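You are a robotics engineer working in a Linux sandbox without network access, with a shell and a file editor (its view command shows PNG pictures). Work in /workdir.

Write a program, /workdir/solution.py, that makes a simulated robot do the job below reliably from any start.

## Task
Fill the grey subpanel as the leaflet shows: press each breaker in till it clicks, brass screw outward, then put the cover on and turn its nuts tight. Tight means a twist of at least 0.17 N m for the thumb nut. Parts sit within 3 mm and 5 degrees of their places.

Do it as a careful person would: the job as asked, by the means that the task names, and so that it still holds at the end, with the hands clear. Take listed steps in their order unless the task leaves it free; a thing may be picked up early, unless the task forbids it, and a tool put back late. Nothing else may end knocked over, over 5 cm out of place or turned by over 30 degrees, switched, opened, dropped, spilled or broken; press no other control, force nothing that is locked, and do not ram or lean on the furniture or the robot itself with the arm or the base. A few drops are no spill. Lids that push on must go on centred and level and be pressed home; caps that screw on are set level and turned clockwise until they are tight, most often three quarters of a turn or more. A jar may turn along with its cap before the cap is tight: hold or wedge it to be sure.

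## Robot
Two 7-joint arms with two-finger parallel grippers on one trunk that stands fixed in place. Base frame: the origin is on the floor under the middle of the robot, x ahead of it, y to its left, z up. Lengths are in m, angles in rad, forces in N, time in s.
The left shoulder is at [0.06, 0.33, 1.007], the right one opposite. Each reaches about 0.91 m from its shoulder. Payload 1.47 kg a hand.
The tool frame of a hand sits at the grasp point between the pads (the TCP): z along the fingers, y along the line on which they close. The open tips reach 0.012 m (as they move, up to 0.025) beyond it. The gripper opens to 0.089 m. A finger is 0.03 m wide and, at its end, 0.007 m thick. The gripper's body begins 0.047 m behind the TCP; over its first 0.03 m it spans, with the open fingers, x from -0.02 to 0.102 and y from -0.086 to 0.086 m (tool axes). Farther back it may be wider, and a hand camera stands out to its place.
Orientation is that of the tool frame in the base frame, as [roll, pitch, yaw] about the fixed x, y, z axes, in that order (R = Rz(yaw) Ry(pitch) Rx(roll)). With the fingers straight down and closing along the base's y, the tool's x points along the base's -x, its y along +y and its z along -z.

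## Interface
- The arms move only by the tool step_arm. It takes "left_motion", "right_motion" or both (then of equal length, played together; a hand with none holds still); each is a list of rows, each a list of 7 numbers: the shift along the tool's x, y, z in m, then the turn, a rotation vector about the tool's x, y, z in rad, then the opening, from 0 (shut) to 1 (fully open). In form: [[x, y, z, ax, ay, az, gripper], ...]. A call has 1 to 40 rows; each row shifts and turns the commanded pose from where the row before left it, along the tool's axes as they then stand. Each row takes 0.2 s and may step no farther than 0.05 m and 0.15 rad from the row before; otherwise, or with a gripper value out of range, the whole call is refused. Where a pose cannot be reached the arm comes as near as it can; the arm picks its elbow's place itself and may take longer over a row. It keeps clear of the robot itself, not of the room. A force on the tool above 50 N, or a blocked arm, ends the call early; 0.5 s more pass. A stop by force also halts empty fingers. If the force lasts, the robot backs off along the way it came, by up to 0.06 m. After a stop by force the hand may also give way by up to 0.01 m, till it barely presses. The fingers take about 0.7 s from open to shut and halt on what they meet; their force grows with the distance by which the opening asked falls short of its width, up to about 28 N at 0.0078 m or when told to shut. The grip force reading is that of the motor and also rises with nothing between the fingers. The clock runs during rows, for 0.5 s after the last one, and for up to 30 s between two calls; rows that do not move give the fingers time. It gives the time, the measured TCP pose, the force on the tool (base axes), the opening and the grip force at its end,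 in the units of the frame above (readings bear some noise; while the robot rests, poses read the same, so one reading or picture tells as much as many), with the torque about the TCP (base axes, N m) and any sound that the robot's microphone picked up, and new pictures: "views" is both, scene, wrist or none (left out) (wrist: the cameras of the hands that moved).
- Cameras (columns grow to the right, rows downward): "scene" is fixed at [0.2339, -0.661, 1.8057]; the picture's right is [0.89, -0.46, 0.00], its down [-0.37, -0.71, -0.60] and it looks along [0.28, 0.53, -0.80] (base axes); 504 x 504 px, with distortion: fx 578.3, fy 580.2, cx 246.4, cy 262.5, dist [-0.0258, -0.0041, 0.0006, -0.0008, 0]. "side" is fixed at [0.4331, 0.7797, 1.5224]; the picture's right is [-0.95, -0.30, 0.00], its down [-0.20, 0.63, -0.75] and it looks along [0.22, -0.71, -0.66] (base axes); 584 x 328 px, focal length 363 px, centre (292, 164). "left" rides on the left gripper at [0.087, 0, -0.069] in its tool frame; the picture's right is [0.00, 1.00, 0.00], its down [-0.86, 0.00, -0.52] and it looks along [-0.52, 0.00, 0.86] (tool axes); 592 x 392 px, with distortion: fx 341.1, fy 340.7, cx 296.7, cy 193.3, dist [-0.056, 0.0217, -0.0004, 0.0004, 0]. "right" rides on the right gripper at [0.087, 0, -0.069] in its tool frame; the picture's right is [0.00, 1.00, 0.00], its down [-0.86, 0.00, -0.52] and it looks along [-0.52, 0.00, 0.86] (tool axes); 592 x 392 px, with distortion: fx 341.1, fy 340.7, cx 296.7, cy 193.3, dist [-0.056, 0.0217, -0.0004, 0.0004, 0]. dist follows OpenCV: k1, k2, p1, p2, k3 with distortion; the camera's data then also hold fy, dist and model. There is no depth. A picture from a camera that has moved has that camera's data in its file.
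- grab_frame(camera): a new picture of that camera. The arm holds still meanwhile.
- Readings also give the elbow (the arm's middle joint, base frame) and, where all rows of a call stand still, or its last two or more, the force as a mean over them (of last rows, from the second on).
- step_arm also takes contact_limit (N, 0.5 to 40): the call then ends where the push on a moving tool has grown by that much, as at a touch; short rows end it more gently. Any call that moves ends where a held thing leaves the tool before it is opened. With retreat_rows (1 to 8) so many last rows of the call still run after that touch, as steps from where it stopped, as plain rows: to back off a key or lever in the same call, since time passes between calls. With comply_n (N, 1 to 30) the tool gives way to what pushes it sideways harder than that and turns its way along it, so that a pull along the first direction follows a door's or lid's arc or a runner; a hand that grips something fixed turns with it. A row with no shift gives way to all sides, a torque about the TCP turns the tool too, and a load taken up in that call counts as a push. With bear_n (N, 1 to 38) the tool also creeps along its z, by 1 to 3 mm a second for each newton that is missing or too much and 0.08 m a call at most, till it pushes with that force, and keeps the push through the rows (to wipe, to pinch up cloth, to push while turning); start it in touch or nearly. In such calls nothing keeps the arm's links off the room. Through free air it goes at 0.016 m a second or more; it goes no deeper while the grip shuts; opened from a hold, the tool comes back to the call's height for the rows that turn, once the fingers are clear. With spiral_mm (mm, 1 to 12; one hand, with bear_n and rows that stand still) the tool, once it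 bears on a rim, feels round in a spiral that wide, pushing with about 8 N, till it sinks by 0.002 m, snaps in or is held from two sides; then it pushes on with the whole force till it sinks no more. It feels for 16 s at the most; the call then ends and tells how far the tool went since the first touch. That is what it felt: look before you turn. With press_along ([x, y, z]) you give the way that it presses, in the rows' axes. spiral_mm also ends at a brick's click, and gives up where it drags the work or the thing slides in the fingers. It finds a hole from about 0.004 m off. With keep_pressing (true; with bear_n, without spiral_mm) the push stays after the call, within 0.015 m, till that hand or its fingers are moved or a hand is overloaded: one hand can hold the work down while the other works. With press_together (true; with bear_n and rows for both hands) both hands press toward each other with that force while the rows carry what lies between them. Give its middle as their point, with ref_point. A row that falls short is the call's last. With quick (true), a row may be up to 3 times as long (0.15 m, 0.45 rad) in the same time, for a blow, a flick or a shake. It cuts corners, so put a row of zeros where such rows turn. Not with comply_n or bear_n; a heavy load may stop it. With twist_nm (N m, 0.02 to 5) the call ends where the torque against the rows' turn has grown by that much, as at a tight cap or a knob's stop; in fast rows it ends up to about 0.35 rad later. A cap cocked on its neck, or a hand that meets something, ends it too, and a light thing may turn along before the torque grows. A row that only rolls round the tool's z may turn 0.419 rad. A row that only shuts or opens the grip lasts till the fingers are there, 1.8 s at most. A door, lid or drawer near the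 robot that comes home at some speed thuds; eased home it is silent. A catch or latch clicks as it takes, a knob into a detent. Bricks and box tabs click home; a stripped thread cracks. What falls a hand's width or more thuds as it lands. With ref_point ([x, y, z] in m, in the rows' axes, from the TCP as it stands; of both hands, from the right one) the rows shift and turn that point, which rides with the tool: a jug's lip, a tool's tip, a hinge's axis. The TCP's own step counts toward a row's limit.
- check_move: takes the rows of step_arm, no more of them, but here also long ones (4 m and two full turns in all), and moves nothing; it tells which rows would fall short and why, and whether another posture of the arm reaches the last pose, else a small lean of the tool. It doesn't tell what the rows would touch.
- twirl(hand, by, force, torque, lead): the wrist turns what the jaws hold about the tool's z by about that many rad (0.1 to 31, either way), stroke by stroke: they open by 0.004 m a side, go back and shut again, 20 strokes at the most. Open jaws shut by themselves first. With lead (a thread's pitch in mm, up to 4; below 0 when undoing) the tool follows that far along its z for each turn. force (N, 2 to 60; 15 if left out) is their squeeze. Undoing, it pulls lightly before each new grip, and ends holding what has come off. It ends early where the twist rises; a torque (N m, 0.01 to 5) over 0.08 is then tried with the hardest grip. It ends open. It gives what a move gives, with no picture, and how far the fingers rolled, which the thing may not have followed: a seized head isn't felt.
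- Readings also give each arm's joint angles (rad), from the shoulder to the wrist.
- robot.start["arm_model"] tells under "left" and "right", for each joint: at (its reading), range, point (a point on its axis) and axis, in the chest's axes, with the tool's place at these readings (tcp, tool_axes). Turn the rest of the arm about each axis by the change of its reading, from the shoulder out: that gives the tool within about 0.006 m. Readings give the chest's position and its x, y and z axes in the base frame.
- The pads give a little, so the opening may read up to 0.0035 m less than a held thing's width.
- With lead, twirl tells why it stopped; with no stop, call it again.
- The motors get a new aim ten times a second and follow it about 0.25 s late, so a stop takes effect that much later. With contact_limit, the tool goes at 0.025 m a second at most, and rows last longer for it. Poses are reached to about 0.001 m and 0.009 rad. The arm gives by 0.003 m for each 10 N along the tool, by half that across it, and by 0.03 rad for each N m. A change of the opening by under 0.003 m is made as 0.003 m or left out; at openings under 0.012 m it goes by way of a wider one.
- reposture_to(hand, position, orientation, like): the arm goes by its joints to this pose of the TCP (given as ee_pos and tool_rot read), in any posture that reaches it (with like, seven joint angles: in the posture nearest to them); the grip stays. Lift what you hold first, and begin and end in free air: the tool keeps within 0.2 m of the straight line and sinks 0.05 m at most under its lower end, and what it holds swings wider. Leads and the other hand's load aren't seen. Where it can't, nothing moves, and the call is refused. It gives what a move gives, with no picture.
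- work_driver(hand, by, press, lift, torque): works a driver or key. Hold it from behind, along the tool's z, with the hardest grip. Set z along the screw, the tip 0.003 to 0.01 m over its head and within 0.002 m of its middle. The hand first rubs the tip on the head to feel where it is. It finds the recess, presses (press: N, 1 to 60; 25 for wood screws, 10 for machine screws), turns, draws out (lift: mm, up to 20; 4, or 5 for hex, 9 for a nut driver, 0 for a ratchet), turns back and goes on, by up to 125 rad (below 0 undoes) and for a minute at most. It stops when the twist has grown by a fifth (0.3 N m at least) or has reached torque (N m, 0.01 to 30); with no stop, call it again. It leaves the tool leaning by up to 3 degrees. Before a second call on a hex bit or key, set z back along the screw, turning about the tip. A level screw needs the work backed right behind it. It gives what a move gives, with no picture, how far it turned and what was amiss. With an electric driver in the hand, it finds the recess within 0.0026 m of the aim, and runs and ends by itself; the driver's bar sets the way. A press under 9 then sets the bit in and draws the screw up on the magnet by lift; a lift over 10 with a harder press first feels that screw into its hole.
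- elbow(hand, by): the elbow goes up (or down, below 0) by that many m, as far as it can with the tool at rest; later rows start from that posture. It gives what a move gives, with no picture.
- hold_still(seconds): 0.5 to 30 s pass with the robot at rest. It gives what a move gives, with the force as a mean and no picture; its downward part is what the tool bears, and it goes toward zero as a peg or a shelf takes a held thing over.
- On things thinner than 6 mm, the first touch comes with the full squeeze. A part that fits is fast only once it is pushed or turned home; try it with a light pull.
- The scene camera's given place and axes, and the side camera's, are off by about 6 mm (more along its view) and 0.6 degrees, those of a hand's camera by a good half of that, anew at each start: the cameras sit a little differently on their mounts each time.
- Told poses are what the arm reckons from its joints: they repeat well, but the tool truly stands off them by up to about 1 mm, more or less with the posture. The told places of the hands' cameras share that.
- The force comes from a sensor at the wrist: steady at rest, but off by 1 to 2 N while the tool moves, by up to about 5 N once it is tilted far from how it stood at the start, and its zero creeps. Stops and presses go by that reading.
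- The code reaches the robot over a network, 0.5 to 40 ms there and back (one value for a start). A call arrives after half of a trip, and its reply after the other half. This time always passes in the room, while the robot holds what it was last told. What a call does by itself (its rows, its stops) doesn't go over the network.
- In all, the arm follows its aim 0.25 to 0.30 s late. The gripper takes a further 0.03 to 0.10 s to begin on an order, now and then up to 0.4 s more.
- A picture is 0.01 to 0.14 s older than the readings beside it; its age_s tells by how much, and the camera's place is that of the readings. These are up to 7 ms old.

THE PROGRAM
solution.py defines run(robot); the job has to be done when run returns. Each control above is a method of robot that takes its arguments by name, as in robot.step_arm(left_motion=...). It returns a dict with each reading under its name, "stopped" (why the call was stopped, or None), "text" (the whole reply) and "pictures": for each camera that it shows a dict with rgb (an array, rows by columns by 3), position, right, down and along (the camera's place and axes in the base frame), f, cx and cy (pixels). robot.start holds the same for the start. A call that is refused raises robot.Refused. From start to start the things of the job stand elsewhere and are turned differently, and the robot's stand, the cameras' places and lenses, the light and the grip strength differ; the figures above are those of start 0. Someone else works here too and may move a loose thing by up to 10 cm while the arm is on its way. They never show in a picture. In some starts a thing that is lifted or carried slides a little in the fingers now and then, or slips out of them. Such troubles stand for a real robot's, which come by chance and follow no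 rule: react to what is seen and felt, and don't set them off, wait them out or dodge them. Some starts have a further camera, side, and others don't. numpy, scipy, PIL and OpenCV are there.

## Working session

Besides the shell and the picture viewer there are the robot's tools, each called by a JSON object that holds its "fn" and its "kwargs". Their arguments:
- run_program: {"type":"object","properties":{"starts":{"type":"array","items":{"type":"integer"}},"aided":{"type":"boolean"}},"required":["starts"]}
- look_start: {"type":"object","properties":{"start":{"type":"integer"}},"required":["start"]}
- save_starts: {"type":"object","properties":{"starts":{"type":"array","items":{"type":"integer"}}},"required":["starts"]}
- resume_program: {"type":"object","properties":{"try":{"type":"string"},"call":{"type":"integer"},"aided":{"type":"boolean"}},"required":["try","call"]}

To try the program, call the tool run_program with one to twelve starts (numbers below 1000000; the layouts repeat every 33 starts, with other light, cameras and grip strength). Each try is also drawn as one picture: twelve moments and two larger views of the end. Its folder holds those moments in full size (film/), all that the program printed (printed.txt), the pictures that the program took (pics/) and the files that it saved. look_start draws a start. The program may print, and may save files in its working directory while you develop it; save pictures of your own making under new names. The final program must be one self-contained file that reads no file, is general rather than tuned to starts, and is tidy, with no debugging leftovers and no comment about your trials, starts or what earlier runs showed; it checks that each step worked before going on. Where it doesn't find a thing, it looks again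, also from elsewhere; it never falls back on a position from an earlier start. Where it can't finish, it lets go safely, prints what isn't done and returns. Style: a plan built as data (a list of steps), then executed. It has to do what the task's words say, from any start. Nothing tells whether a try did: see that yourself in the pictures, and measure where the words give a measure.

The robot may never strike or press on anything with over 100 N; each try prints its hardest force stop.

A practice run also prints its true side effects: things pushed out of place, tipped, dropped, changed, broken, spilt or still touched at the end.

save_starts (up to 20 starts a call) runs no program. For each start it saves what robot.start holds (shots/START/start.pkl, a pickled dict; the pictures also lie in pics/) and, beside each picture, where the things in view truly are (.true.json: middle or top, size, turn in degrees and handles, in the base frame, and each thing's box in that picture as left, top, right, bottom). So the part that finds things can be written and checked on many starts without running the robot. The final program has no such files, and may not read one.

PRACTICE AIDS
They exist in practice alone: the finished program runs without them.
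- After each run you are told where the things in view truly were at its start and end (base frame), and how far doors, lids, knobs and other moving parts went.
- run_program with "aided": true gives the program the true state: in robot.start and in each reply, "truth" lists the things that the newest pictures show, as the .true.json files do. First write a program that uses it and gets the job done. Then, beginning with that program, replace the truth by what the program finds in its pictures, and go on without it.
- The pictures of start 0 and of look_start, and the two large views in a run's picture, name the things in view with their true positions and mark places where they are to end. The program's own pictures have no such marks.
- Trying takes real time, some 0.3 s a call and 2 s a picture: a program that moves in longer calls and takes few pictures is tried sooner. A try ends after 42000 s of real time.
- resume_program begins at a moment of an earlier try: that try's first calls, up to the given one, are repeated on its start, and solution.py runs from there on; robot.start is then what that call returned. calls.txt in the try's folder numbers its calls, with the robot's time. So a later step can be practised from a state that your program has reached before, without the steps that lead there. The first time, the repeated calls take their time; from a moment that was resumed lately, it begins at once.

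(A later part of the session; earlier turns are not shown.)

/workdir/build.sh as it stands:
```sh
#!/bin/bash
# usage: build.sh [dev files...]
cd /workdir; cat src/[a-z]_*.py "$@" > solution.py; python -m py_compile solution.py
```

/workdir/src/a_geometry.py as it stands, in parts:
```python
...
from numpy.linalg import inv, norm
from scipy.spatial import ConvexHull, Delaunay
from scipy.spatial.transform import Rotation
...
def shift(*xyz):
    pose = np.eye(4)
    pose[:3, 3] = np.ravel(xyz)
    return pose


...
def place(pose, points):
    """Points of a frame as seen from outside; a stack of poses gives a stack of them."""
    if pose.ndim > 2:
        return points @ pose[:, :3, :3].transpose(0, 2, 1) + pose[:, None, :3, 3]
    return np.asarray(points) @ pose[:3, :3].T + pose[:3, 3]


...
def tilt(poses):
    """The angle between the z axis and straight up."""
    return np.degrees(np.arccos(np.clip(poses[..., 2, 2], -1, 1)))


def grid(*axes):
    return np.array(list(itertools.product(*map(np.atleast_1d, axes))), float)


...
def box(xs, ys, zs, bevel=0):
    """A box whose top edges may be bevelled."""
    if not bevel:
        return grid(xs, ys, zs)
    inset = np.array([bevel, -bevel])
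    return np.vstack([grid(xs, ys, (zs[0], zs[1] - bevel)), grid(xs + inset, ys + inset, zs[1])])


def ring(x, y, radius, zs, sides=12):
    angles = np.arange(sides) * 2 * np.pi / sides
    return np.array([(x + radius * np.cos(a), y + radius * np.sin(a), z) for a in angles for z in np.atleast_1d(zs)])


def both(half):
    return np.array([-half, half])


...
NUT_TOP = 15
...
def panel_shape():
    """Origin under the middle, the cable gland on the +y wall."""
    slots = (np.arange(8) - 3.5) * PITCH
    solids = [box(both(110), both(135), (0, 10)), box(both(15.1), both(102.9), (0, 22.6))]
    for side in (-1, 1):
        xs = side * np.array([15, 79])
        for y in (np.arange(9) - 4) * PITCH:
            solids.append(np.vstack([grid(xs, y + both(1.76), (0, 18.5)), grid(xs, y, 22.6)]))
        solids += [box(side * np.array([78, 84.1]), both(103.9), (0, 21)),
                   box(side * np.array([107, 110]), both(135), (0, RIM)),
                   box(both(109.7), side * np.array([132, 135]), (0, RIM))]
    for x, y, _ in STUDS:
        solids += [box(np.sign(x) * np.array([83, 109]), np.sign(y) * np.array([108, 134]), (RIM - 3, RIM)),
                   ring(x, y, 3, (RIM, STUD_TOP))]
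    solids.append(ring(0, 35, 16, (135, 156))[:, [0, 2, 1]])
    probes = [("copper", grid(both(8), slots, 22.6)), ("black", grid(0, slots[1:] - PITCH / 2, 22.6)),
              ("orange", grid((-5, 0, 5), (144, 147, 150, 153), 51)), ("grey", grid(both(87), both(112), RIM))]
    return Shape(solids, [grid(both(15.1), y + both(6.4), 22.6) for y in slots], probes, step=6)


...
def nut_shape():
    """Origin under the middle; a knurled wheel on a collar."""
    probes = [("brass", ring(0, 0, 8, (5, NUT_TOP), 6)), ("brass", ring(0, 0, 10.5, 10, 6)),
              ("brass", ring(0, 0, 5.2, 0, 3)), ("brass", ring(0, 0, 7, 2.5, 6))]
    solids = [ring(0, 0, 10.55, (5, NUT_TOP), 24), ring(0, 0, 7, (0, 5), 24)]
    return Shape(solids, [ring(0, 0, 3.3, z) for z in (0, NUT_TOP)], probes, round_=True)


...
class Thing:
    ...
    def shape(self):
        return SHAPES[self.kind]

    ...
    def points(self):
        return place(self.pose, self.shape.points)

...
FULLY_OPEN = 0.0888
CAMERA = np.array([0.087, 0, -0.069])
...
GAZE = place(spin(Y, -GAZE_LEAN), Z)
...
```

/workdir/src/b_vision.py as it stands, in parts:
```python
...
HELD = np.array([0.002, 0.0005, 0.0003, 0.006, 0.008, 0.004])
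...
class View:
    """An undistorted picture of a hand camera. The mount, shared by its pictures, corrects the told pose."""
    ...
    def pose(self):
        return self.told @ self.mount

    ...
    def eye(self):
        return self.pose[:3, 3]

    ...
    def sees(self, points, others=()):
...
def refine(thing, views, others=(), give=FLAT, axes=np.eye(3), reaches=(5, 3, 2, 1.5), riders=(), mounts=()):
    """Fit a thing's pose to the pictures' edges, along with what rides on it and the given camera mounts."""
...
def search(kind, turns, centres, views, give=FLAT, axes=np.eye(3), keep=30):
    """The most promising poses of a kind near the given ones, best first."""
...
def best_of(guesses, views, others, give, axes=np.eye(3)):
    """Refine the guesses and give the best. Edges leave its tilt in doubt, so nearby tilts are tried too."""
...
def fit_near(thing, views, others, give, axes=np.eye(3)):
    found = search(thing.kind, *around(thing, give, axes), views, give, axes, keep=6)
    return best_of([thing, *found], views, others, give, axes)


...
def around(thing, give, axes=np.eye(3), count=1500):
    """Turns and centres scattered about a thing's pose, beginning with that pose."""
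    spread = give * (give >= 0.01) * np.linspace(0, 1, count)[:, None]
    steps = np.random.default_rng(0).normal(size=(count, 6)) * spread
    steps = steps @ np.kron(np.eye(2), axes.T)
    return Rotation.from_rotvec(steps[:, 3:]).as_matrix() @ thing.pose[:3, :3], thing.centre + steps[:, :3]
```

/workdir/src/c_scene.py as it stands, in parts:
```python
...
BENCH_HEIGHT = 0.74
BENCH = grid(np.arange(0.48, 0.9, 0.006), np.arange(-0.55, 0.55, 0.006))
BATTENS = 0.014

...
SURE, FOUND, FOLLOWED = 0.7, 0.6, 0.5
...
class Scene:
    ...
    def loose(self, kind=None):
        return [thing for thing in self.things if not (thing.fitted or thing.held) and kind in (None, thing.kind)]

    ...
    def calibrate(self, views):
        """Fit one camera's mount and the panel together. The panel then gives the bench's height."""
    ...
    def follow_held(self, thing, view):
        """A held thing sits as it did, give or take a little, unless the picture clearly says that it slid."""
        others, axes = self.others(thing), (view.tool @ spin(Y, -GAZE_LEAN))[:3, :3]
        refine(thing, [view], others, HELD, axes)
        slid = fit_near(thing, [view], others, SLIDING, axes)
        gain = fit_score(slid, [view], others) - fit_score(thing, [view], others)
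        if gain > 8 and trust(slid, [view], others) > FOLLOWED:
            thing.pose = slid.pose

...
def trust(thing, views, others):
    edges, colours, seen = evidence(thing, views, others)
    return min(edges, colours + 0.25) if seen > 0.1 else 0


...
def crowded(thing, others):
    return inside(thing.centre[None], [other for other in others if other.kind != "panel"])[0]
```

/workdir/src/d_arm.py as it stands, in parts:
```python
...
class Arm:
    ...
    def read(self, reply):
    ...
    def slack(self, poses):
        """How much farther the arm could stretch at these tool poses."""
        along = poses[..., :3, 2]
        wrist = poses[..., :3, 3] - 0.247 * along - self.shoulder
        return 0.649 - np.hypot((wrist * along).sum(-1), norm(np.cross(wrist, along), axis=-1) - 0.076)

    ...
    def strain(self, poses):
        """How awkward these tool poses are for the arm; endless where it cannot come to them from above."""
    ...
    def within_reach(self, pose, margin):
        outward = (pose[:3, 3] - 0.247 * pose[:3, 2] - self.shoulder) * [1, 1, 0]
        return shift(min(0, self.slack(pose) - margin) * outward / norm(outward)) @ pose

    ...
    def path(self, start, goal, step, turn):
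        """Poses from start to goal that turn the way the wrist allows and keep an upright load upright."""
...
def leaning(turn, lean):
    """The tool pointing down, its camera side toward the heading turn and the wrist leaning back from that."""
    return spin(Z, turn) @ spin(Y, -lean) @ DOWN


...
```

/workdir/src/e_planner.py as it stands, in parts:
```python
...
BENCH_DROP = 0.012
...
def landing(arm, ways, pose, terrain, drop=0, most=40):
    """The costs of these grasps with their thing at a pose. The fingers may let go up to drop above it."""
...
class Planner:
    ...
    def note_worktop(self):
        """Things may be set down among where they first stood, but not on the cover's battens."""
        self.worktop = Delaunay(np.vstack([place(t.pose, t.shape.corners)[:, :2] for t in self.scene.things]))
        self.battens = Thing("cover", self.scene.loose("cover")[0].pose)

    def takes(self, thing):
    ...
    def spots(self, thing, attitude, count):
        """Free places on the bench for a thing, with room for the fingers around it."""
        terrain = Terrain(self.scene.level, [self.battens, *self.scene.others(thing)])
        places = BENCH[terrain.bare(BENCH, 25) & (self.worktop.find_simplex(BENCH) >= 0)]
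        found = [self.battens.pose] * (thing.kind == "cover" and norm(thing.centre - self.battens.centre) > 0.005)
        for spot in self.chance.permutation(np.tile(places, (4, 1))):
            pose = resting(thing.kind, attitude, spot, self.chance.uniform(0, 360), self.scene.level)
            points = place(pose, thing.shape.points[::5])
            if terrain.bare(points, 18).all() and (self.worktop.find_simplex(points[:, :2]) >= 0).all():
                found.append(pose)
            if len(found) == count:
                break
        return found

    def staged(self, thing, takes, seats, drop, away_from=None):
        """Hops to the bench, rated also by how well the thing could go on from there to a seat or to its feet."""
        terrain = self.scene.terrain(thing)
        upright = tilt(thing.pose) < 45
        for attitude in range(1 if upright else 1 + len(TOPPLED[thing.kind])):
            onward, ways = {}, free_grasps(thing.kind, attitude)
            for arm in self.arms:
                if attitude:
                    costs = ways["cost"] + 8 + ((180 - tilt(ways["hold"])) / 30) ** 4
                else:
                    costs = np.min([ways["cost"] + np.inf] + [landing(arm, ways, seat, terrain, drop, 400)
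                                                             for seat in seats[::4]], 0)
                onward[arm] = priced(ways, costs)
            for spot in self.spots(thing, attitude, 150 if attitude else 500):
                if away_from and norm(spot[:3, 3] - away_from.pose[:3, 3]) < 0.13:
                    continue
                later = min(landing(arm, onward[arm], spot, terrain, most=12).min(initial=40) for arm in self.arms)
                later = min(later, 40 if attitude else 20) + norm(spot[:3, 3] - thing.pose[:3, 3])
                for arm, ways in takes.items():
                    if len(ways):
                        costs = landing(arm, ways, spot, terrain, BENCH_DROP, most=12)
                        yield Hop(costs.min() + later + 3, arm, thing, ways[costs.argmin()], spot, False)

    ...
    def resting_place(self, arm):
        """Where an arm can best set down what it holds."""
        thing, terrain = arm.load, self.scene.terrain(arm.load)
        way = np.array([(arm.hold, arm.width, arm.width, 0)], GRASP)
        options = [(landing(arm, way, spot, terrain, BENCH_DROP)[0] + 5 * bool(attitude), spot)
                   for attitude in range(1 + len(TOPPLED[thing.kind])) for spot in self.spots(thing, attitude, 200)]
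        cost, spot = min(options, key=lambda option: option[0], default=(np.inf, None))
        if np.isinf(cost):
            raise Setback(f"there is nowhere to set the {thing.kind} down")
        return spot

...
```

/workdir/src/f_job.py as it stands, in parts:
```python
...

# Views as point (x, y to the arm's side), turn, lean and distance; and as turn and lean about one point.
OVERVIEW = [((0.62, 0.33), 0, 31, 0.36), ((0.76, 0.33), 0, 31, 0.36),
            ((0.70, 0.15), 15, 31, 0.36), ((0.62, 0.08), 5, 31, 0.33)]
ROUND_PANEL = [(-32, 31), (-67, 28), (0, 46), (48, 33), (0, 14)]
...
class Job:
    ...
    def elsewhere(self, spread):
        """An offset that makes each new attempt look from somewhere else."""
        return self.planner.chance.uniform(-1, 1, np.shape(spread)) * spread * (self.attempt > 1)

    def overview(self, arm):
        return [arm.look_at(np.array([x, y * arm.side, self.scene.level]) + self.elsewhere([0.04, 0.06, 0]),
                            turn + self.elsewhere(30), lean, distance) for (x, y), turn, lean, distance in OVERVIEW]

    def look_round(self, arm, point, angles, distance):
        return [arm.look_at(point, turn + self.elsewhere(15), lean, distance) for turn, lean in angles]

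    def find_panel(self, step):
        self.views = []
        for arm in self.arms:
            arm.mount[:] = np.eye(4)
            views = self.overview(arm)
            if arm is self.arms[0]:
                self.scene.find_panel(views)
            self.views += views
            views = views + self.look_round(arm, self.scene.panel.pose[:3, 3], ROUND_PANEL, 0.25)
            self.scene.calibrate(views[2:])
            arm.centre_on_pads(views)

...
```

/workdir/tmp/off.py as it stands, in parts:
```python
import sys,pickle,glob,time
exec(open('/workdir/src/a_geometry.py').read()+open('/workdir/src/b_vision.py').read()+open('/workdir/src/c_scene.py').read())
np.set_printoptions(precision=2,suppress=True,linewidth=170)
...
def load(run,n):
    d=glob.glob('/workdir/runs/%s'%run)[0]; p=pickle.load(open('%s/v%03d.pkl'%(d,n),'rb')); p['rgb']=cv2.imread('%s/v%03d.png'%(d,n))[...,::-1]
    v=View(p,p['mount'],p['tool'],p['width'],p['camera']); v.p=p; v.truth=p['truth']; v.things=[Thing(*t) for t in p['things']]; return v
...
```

View /workdir/tmp/a.png

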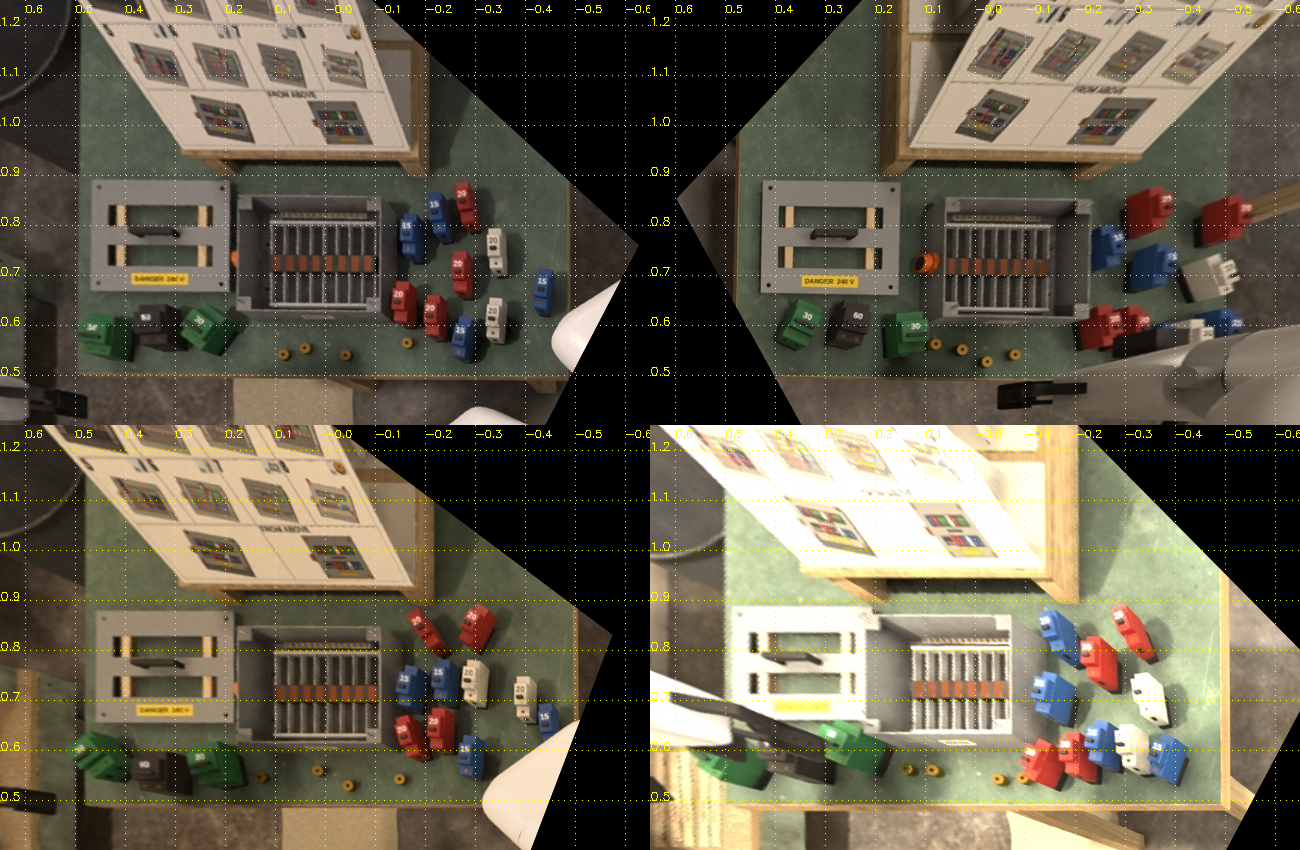

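```bash
cd /workdir && grep -n -B12 -A6 "c738" runs/023_start200/log.txt | cut -c1-220; grep -h "snap after" runs/023*/log.txt | sed 's/.*snap after F//' | awk '{print}' | tr -d '[]' | awk '{printf "%.0f ", $3}'; echo; sed -n 725,742p runs/023_start200/calls.txt | cut -c1-250
```

```text
377- 1467 c720   touch free [ 0.1  0.5 -0.4] F [ 1.2  0.  -1. ] seat[-0.   0.2 53.6 -0.1 -0.1 -0.2] q [ 52  61 -51  62  42  55   8]
378- 1468 c721   v145 held white [-0.   0.   0.1 -0.   0.1  0. ] e0.98 c0.87 s0.31 tilt 0.4 truth[-0.6 -0.   1.4] tilt 0
379- 1468 c721   v145 panel [ 0.1  0.1 -0.1 -0.1  0.1  0. ] e0.92
380- 1472 c724   touch free [-1.1  0.2 -0.2] F [ 1.   0.4 -0.7] seat[-1.3 -0.  24.5 -0.1  0.1  0.2] q [ 53  63 -50  64  43  51   7]
381- 1472 c725   v146 held white [-0.1 -0.2  0.2  0.   0.  -0. ] e0.96 c0.90 s0.31 tilt 0.4 truth[-0.4  0.1  0.6] tilt 0
382- 1472 c725   v146 panel [-0.  -0.1 -0.  -0.1  0.2  0. ] e0.95
383- 1475 c727   let go seat [-0.3 -0.1 24.5 -0.1  0.  -0.2] F [ 0.7  0.  -1. ]
384- 1478 c730   v147 panel [ 0.1  0.  -0.2 -0.1  0.1  0. ] e0.93
385- 1478 c730   v147 follow free white ok [ 0.1  0.2 -0.1  0.2 -0.1  0. ] e0.90 c0.84 s0.41 seat[ 0.1  0.3  0.   0.2 -0.   0. ] truth[0.4 0.2 1.6] tilt 0
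386- 1481 c732   v148 panel [-0.1 -0.1 -0.2 -0.1  0.2 -0. ] e0.96
387- 1484 c734   touch HIT [ 0.6 -0.8  8.2] F [ 1.2 -0.4  1.2]  q [ 60  61 -52  77  47  35   5]
388- 1484 c734   felt right 0.2
389: 1488 c738    ! snap stopped in row 1 (right hand): the force on the tool passed its limit at 50 N (the readings are from after the
390: 1488 c738   snap after F [ 1.6 -0.4 15.6] now [-2.4 -0.7  2.5]
391- 1489 c739 STEP press the white breaker into slot 6 of the near row real 2428
392-press the white breaker into slot 6 of the near row: no white is to be seen
393- 1489 c739  RECOVER 1 v148
394- 1503 c746   v151 follow flat cover ok [ 1.8 -1.7 -0.8  0.   0.  -0.1] e0.83 c0.85 s0.39  truth[-1.1  2.3  1.4] tilt 0
395- 1503 c746   v151 follow flat nut ok [  1.6   0.4   0.    0.   -0.  -11.5] e0.97 c0.92 s0.42  truth[ 9.5 51.9 -0. ] tilt 0
396- 1536 c750    REPOSTURE None right [ 108.   25. -130.  123.   20.   74.  -30.] > [ 15. -17. -25. 124.  -7.  72.  -6.]
22 19 17 25 15 16 15 11 15 22 25 16 22 15 25 24 11 20 20 11 29 11 17 11 16 23 20 17 10 23 20 24 19 26 16 11 18 21 16 14 26 15 15 17 16 14 12 21 16 10 21 16 29 26 25 18 16 15 24 11 15 15 9 11 26 28 23 13 15 10 
725 1472.5 s step_arm
726 1474.1 s step_arm
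727 1474.9 s step_arm
728 1476.4 s step_arm
729 1477.4 s step_arm
730 1478.2 s step_arm
731 1480.4 s step_arm
732 1481.2 s step_arm
733 1482.4 s step_arm
734 1484.1 s step_arm
735 1484.9 s step_arm
736 1485.7 s step_arm
737 1486.4 s step_arm
738 1487.7 s step_arm
739 1488.6 s step_arm
740 1489.6 s step_arm
741 1493.5 s step_arm
742 1494.3 s step_arm
```

```bash
cd /workdir && cp -r src tmp/src_023 && python - <<'E'
import re
def sub(f, a, b, n=1):
    s=open('src/'+f).read(); assert s.count(a)==n, (f,a,s.count(a)); open('src/'+f,'w').write(s.replace(a,b))
# panel floor, nut holes
sub('a_geometry.py','solids = [box(both(110), both(135), (0, 10)), box(both(15.1), both(102.9), (0, 22.6))]',
 'solids = [box(both(110), both(135), (0, 3)), box(both(84), both(103.8), (0, 10)),\n              box(both(15.1), both(102.9), (0, 22.6))]')
sub('a_geometry.py','[ring(0, 0, 3.3, z) for z in (0, NUT_TOP)]','[ring(0, 0, 3.8, 0), ring(0, 0, 3.3, NUT_TOP)]')
sub('a_geometry.py','from scipy.spatial import ConvexHull, Delaunay','from scipy.spatial import ConvexHull')
# neighbours are not the thing
sub('b_vision.py','''    found = search(thing.kind, *around(thing, give, axes), views, give, axes, keep=6)
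    return best_of([thing, *found], views, others, give, axes)''','''    found = search(thing.kind, *around(thing, give, axes), views, give, axes, keep=6)
    return best_of([thing, *(guess for guess in found if not crowded(guess, others))], views, others, give, axes)''')
sub('c_scene.py','''        refine(thing, [view], others, HELD, axes)
        slid =''','''        refine(thing, [view], others, HELD, axes)
        if thing.shape.round:
            return
        slid =''')
sub('c_scene.py','if gain > 8 and trust(slid, [view], others) > FOLLOWED:','if gain > 8 and trust(slid, [view], others) > FOLLOWED and not crowded(slid, others):')
sub('c_scene.py','''BENCH = grid(np.arange(0.48, 0.9, 0.006), np.arange(-0.55, 0.55, 0.006))
''','''BENCH = grid(np.arange(0.48, 0.98, 0.006), np.arange(-0.53, 0.53, 0.006))
BENCH = BENCH[(BENCH[:, 0] < 0.9) | (np.abs(BENCH[:, 1]) > 0.22)]   # the leaflet stands at the back
''')
sub('f_job.py','''OVERVIEW = [((0.62, 0.33), 0, 31, 0.36), ((0.76, 0.33), 0, 31, 0.36),
            ((0.70, 0.15), 15, 31, 0.36), ((0.62, 0.08), 5, 31, 0.33)]''','''OVERVIEW = [((0.56, 0.38), 0, 31, 0.35), ((0.68, 0.36), 0, 31, 0.35), ((0.86, 0.36), 0, 42, 0.33),
            ((0.80, 0.20), 15, 38, 0.35), ((0.56, 0.20), 10, 31, 0.35), ((0.62, 0.08), 5, 31, 0.33)]''')
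sub('f_job.py','self.scene.calibrate(views[2:])','self.scene.calibrate(views[3:])')
E
cat tmp/d1.py; cat tmp/p2.py
```

```text
exec(open('/workdir/tmp/off.py').read())
run=sys.argv[1]
mounts={'left':np.eye(4),'right':np.eye(4)}
V=[load(run,n) for n in range(1,19)]
for v in V: v.mount=mounts[v.camera]
S=Scene(Counter(main=1,double=2,red=4,blue=4,white=2,cover=1,nut=4))
t0=time.time();S.find_panel(V[:4]); S.calibrate(V[2:9]); S.calibrate(V[11:18]); print('panel',time.time()-t0)
S.discover(V[:4]+V[9:13],BENCH,False); print(run,S.missing(),time.time()-t0)
T=dict(enumerate(u for v in V for u in v.truth or []))
for t in S.things[1:]:
    c=[u for u in T.values() if t.kind in u['name']]; u=min(c,key=lambda u:norm(u['centre']-t.centre)); print(t.kind,((u['centre']-t.centre)*1000).round(1),end='; ')
print()
import sys,pickle,time
sys.path.insert(0,'/workdir'); from solution import *
np.set_printoptions(precision=3,suppress=True,linewidth=170)
class R:
    start=pickle.load(open('/workdir/shots/0/start.pkl','rb')); Refused=RuntimeError
    def check_move(s,**k): return {}
for s in range(200,210):
    J=Job(R()); S=J.scene; S.things=[Thing(*t) for t in pickle.load(open(f'/workdir/tmp/things{s}.pkl','rb'))]; S.panel=S.things[0]; S.panel.fitted=True; J.planner.note_worktop()
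    for st in PLAN[2:15]:
        t=S.loose(st.kind)[0]; t.pose=up(J.seat(st),-0.0011); t.fitted=True
    c=S.loose('cover')[0]; st=PLAN[15]
    ways=grasps(c,J.planner.terrain()); a=J.arms[0]
    T=c.pose@ways['hold']; G=J.seat(st)@ways['hold']
    print(s,'cover',offset(UPRIGHT,c.pose)*[1,1,1,57,57,57],'panel',offset(UPRIGHT,S.panel.pose)*[1,1,1,57,57,57],len(ways))
    if s in (205,200):
        for w,t,g in zip(ways,T,G):
            if w['opening']>0.03: print('  lean %.0f z %.1f c %.1f wind %.0f>%.0f slack %.0f,%.0f>%.0f,%.0f strain %.1f>%.1f'%(180-tilt(t),place(w['hold'],[-.015,0,.025])[2]*1e3,w['cost'],a.winding(t)[1],a.winding(g)[1],a.slack(t)*1e3,a.slack(up(t,.08))*1e3,a.slack(g)*1e3,a.slack(up(g,.08))*1e3,a.strain(t),a.strain(g)), 'R slack %.0f>%.0f'%(J.arms[1].slack(t)*1e3,J.arms[1].slack(g)*1e3))
```

```bash
cd /workdir && ./build.sh && cat > tmp/cov.py <<'E'
import sys,pickle
sys.path.insert(0,'/workdir'); from solution import *
class R:
    start=pickle.load(open('/workdir/shots/0/start.pkl','rb')); Refused=RuntimeError
J=Job(R()); pic=dict(R.start['pictures']['left'])
rel=inv(J.arms[0].pose)@View(pic,np.eye(4),J.arms[0].pose,FULLY_OPEN).told
def views(OV):
    V=[]
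    for a in J.arms:
        for (x,y),turn,lean,d in OV:
            point=np.array([x,y*a.side,0.74]); b=np.degrees(np.arctan2(*(point-a.shoulder)[1::-1])); pose=leaning(b+turn*a.side,lean); pose=shift(point-place(pose,CAMERA+d*GAZE))@pose
            s=a.slack(pose); pose=a.within_reach(pose,0.02); c=pose@rel
            if a.side>0: print('slack %.3f tcp'%s,pose[:3,3].round(2))
            V.append(View(dict(pic,position=c[:3,3],right=c[:3,0],down=c[:3,1],along=c[:3,2]),np.eye(4),pose,FULLY_OPEN))
    return V
def show(OV):
    V=views(OV)
    for x in np.arange(0.97,0.50,-0.03):
        row=''
        for y in np.arange(0.48,-0.01,-0.03):
            P=grid(x+both(.03),y+both(.025),(0.74,0.81)); row+='%2d'%sum(v.sees(P).all() for v in V)
        print('%.2f'%x,row)
show([((0.62, 0.33), 0, 31, 0.36), ((0.76, 0.33), 0, 31, 0.36),((0.70, 0.15), 15, 31, 0.36), ((0.62, 0.08), 5, 31, 0.33)])
show(OVERVIEW)
show([((0.55, 0.38), 0, 31, 0.35), ((0.66, 0.38), 0, 31, 0.35), ((0.86, 0.36), 0, 42, 0.33),((0.55, 0.22), 10, 31, 0.35),((0.78, 0.26), 10, 31, 0.35),  ((0.62, 0.08), 5, 31, 0.33)])
E
python tmp/cov.py
```

```text
slack 0.283 tcp [0.58 0.33 1.  ]
slack 0.153 tcp [0.72 0.33 1.  ]
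slack 0.180 tcp [0.66 0.15 1.  ]
slack 0.244 tcp [0.58 0.09 0.97]
0.97  0 0 0 0 0 0 0 0 0 0 0 0 0 0 0 0 0
0.94  0 0 0 0 0 0 0 0 0 0 0 0 0 0 0 0 0
0.91  0 0 0 0 0 0 0 0 0 0 0 0 0 0 0 0 0
0.88  1 1 1 1 1 1 1 1 1 1 1 1 1 0 0 0 0
0.85  1 1 1 1 1 1 1 1 1 1 1 1 1 0 0 0 0
0.82  1 1 1 1 2 2 2 2 2 2 2 2 2 1 2 2 2
0.79  1 1 1 1 2 2 2 2 2 2 2 2 2 1 2 2 2
0.76  1 1 1 1 2 2 2 2 2 3 3 2 2 1 2 2 2
0.73  1 1 2 2 3 3 3 3 4 3 3 4 4 2 2 2 2
0.70  1 1 1 2 3 3 3 3 3 3 3 3 3 2 3 3 4
0.67  1 1 1 2 3 3 2 2 3 3 3 3 3 3 3 3 2
0.64  1 1 1 2 2 2 2 2 1 2 2 3 4 3 2 2 2
0.61  1 1 1 1 1 1 1 1 1 2 2 3 3 3 2 2 2
0.58  0 0 0 1 1 1 1 1 0 1 1 2 3 3 2 2 2
0.55  0 0 0 1 1 1 1 1 0 0 0 1 1 2 1 0 0
0.52  0 0 0 1 1 1 1 1 0 0 0 0 1 1 1 0 0
slack 0.338 tcp [0.52 0.38 0.99]
slack 0.231 tcp [0.64 0.36 0.99]
slack 0.145 tcp [0.78 0.36 0.95]
slack 0.154 tcp [0.73 0.19 0.98]
slack 0.323 tcp [0.52 0.2  0.99]
slack 0.244 tcp [0.58 0.09 0.97]
0.97  1 1 1 1 1 1 1 1 1 1 1 0 0 0 0 0 0
0.94  1 1 1 1 1 1 1 1 1 1 1 0 0 0 0 1 2
0.91  1 1 1 1 2 2 2 2 2 2 2 1 1 1 1 1 2
0.88  1 1 2 2 2 2 2 2 2 2 2 1 1 1 1 1 2
0.85  1 1 2 2 2 2 2 2 2 2 2 1 1 1 1 1 2
0.82  0 0 1 2 2 2 2 1 1 1 1 1 1 1 1 1 2
0.79  1 1 1 3 3 3 3 2 2 2 2 1 1 1 1 1 2
0.76  1 1 2 3 3 2 2 2 2 3 3 1 1 0 0 0 0
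0.73  1 1 1 1 1 1 1 1 3 3 3 2 1 1 0 0 0
0.70  1 1 1 1 1 1 1 1 3 3 3 3 2 1 1 1 2
0.67  2 2 2 3 3 3 3 3 5 4 3 3 2 3 3 2 2
0.64  1 1 2 3 3 3 3 2 2 2 2 2 3 3 3 3 4
0.61  1 1 2 3 3 3 3 2 2 2 2 2 2 3 3 3 4
0.58  1 1 2 3 3 3 3 2 2 2 2 2 2 3 3 3 4
0.55  1 1 2 3 2 2 1 1 2 1 2 2 2 3 2 1 2
0.52  0 1 1 1 1 1 1 1 1 1 1 1 2 1 1 1 2
slack 0.347 tcp [0.51 0.38 0.99]
slack 0.249 tcp [0.62 0.38 0.99]
slack 0.145 tcp [0.78 0.36 0.95]
slack 0.335 tcp [0.51 0.22 0.99]
slack 0.131 tcp [0.74 0.26 0.99]
slack 0.244 tcp [0.58 0.09 0.97]
0.97  1 1 1 1 1 1 1 1 1 1 1 0 0 0 0 0 0
0.94  1 1 1 1 1 1 1 1 1 1 1 0 0 0 0 0 0
0.91  1 1 1 1 1 1 1 1 1 1 1 1 1 1 1 0 0
0.88  2 2 2 2 2 2 2 2 2 2 2 1 1 1 1 0 0
0.85  1 2 2 2 2 2 2 2 2 2 2 1 1 1 1 0 0
0.82  0 1 2 2 2 2 2 1 1 1 1 1 1 1 1 0 0
0.79  0 1 1 2 2 2 2 2 2 2 2 1 1 1 1 0 0
0.76  1 2 3 3 3 3 3 2 2 3 3 0 0 0 0 0 0
0.73  1 1 1 1 1 2 2 2 3 3 3 1 1 1 0 0 0
0.70  1 1 1 1 1 1 2 2 3 3 3 1 1 1 1 1 2
0.67  1 1 2 3 3 4 4 4 5 5 4 1 1 2 2 2 2
0.64  2 2 3 3 3 3 3 2 2 2 2 2 3 3 3 3 2
0.61  1 2 3 3 3 3 3 2 2 2 2 2 2 3 3 3 2
0.58  1 1 3 3 3 3 3 2 2 2 2 2 2 3 3 3 2
0.55  1 2 3 3 3 3 3 2 2 2 2 2 2 3 2 1 0
0.52  1 1 1 1 1 1 2 1 1 1 1 1 1 2 1 1 0
```

```bash
cd /workdir && cat >> tmp/cov.py <<'E'
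print('opt')
xs=np.arange(0.53,0.96,0.02); ys=np.arange(-0.48,0.49,0.02); C=grid(xs,ys); P=(np.c_[C,np.zeros(len(C))][:,None]+grid(both(.03),both(.025),(0.74,0.81))).reshape(-1,3)
W=np.where(C[:,0]<0.86,1,0.3)*np.where((C[:,0]>0.88)&(abs(C[:,1])<0.24),0,1)*np.where((abs(C[:,1])<0.13)&(C[:,0]>0.6),0.5,1)
v0=View(pic,np.eye(4),J.arms[0].pose,FULLY_OPEN); v0.clear
def cover(e):
    (x,y),turn,lean,d=e; out=0
    for a in J.arms:
        point=np.array([x,y*a.side,0.74]); b=np.degrees(np.arctan2(*(point-a.shoulder)[1::-1])); pose=leaning(b+turn*a.side,lean); pose=shift(point-place(pose,CAMERA+d*GAZE))@pose
        if not 0.03<a.slack(pose)<0.335 or not np.isfinite(a.strain(pose)) or a.strain(pose)>4: return None
        v0.told=pose@rel; out=out+v0.sees(P).reshape(-1,8).all(1).astype(int)
    return out
rng=np.random.default_rng(0)
cands=[((x,y),t,l,0.36) for x in np.arange(0.56,0.9,0.03) for y in np.arange(0.08,0.47,0.04) for t in (0,15) for l in (22,31,40)]
cands=[(e,cover(e)) for e in cands]; cands=[(e,c) for e,c in cands if c is not None]; M=np.array([c for e,c in cands])
f=lambda n:((np.minimum(n,1)*2+np.minimum(n,2)+0.1*np.minimum(n,3))*W).sum(-1)
best=None
for r in range(30):
    S=list(rng.integers(len(M),size=6))
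    for it in range(4):
        for k in range(6): S[k]=f(M[S].sum(0)-M[S[k]]+M).argmax()
    s=f(M[S].sum(0))
    if not best or s>best[0]: best=s,S
OV=sorted(cands[k][0] for k in best[1]); print([(tuple(np.round(e[0],2)),)+e[1:] for e in OV]); show(OV)
E
python tmp/cov.py | sed -n '/^opt/,$p'
```

```text
opt
[((np.float64(0.56), np.float64(0.2)), 15, 31, 0.36), ((np.float64(0.56), np.float64(0.28)), 0, 31, 0.36), ((np.float64(0.65), np.float64(0.44)), 0, 31, 0.36), ((np.float64(0.71), np.float64(0.28)), 0, 40, 0.36), ((np.float64(0.77), np.float64(0.16)), 0, 40, 0.36), ((np.float64(0.83), np.float64(0.36)), 0, 40, 0.36)]
slack 0.314 tcp [0.52 0.2  1.  ]
slack 0.333 tcp [0.52 0.28 1.  ]
slack 0.246 tcp [0.61 0.43 1.  ]
slack 0.273 tcp [0.63 0.29 0.99]
slack 0.198 tcp [0.69 0.18 0.99]
slack 0.159 tcp [0.75 0.36 0.99]
0.97  0 0 0 0 0 0 0 0 0 1 1 1 0 0 0 0 0
0.94  1 1 1 1 2 2 1 1 1 1 1 1 0 0 0 0 0
0.91  1 1 1 1 2 2 2 2 2 2 1 1 0 0 0 0 0
0.88  1 1 1 1 2 2 2 2 2 2 2 2 1 1 0 0 0
0.85  2 2 2 2 3 2 2 2 2 2 2 2 1 1 2 2 2
0.82  2 2 2 2 3 3 3 3 3 3 3 3 2 2 3 2 2
0.79  1 1 2 2 4 4 4 3 2 2 2 3 2 2 3 2 2
0.76  2 2 3 3 3 3 3 2 2 2 2 2 2 2 3 2 2
0.73  2 2 3 3 3 3 3 2 3 2 2 2 2 2 2 2 2
0.70  3 3 4 3 3 3 3 2 3 2 2 2 2 1 0 1 0
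0.67  2 2 3 3 4 4 4 4 5 4 4 4 4 2 1 2 2
0.64  2 2 3 3 4 3 3 3 3 3 2 3 3 2 2 1 2
0.61  2 2 3 3 4 3 3 3 3 2 2 2 2 2 2 1 2
0.58  2 2 3 3 3 3 3 3 3 3 2 2 2 2 2 1 2
0.55  2 1 3 2 3 2 2 2 2 2 2 2 2 2 1 1 2
0.52  1 1 2 0 1 1 1 2 2 2 1 2 1 1 0 0 0
```

```bash
cd /workdir && cat > tmp/ed.py <<'E'
def sub(f, a, b, n=1):
    s=open('/workdir/src/'+f).read(); assert s.count(a)==n, (f,a,s.count(a)); open('/workdir/src/'+f,'w').write(s.replace(a,b))
E
python - <<'E'
exec(open('/workdir/tmp/ed.py').read())
sub('f_job.py','''# Views as point (x, y to the arm's side), turn, lean and distance; and as turn and lean about one point.
OVERVIEW = [((0.56, 0.38), 0, 31, 0.35), ((0.68, 0.36), 0, 31, 0.35), ((0.86, 0.36), 0, 42, 0.33),
            ((0.80, 0.20), 15, 38, 0.35), ((0.56, 0.20), 10, 31, 0.35), ((0.62, 0.08), 5, 31, 0.33)]''',
'''# Views as x, y to the arm's side, turn and lean; and as turn and lean about one point.
OVERVIEW = [(0.65, 0.44, 0, 31), (0.83, 0.36, 0, 40), (0.71, 0.28, 0, 40), (0.56, 0.28, 0, 31),
            (0.56, 0.20, 15, 31), (0.77, 0.16, 0, 40), (0.63, 0.07, 5, 31)]''')
sub('f_job.py','turn + self.elsewhere(30), lean, distance) for (x, y), turn, lean, distance in OVERVIEW]','turn + self.elsewhere(30), lean, 0.35) for x, y, turn, lean in OVERVIEW]')
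sub('f_job.py','''            views = views + self.look_round(arm, self.scene.panel.pose[:3, 3], ROUND_PANEL, 0.25)
            self.scene.calibrate(views[3:])
''','''            views = views[-2:] + self.look_round(arm, self.scene.panel.pose[:3, 3], ROUND_PANEL, 0.25)
            self.scene.calibrate(views)
''')

# planner
sub('e_planner.py','''        self.worktop = Delaunay(np.vstack([place(t.pose, t.shape.corners)[:, :2] for t in self.scene.things]))
        self.battens = Thing("cover", self.scene.loose("cover")[0].pose)
''','''        self.worktop = ConvexHull(np.vstack([place(t.pose, t.shape.corners)[:, :2] for t in self.scene.things])).equations
        self.battens = Thing("cover", self.scene.loose("cover")[0].pose)

    def inset(self, points):
        """How far within the worktop each point lies."""
        return -(points[..., :2] @ self.worktop[:, :2].T + self.worktop[:, 2]).max(-1)

    def exposure(self, pose):
        """The cost of setting a thing down near the worktop's edge."""
        return max(0, 0.1 - self.inset(pose[:3, 3])) / 0.025
''')
sub('e_planner.py','(self.worktop.find_simplex(BENCH) >= 0)]','(self.inset(BENCH) > 0)]')
sub('e_planner.py','and (self.worktop.find_simplex(points[:, :2]) >= 0).all():','and self.inset(points).min() > 0:')
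sub('e_planner.py','''costs = ways["cost"] + 8 + ((180 - tilt(ways["hold"])) / 30) ** 4''','''costs = ways["cost"] + 8 + (145 - tilt(ways["hold"])).clip(min=0) / 3''')
sub('e_planner.py','''                later = min(landing(arm, onward[arm], spot, terrain, most=12).min(initial=40) for arm in self.arms)
                later = min(later, 40 if attitude else 20) + norm(spot[:3, 3] - thing.pose[:3, 3])
''','''                later = min(landing(arm, onward[arm], spot, terrain, most=12).min(initial=60) for arm in self.arms)
                later = later * bool(seats or attitude) + self.exposure(spot) + norm(spot[:3, 3] - thing.pose[:3, 3])
''')
sub('e_planner.py','''        options = [(landing(arm, way, spot, terrain, BENCH_DROP)[0] + 5 * bool(attitude), spot)
''','''        options = [(landing(arm, way, spot, terrain, BENCH_DROP)[0] + 5 * bool(attitude) + self.exposure(spot), spot)
''')
E
sed -n '/def next_hop/,/def resting_place/p' src/e_planner.py; sed -n '/def room/,/return room/p' src/a_geometry.py
```

```text
    def next_hop(self, things, seats, drop):
        """Straight to a seat if that is easy, else by way of the bench, else a neighbour is set aside first."""
        takes = {thing: self.takes(thing) for thing in things}
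        hop = self.first_feasible(h for t in things for h in self.direct(t, takes[t], seats, drop))
        if not hop or hop.cost > 5:
            easiest = sorted(things, key=lambda t: min(ways["cost"].min(initial=99) for ways in takes[t].values()))
            hops = [h for t in easiest[:2] for h in self.staged(t, takes[t], seats, drop)]
            hop = self.first_feasible(hops + [hop] * bool(hop))
        for other in sorted(self.scene.loose(), key=lambda other: norm(other.centre - things[0].centre)):
            if not hop and other not in things and other.kind != "cover" and norm(other.centre - things[0].centre) < 0.12:
                hop = self.first_feasible(self.staged(other, self.takes(other), [], 0, away_from=things[0]))
        if not hop:
            raise Setback(f"there is no way to take the {things[0].kind}")
        return hop

    @staticmethod
    def first_feasible(hops):
        for hop in sorted((hop for hop in hops if np.isfinite(hop.cost)), key=lambda hop: hop.cost)[:25]:
            if hop.arm.can_visit(hop.thing.pose @ hop.grasp["hold"], hop.goal @ hop.grasp["hold"]):
                return hop
        return None

    def resting_place(self, arm):
    def room(self, tools, openings):
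        """How far the hand could come straight down from each of these poses."""
        room = np.zeros(len(tools))
        millimetres = np.rint(np.broadcast_to(openings, len(tools)) / MM).astype(int)
        for opening in np.unique(millimetres):
            which = millimetres == opening
            tips, rest = (place(tools[which], points) for points in hand_points(opening))
            room[which] = np.minimum((tips[..., 2] - self.height(tips, 1)).min(1),
                                     (rest[..., 2] - self.height(rest, 7)).min(1) - 3 * MM)
        return room
```

```bash
cd /workdir && pip list 2>/dev/null | head -40; nproc; free -m
```

```text
2
               total        used        free      shared  buff/cache   available
Mem:            3984         369        3571          13         284        3615
Swap:              0           0           0
```

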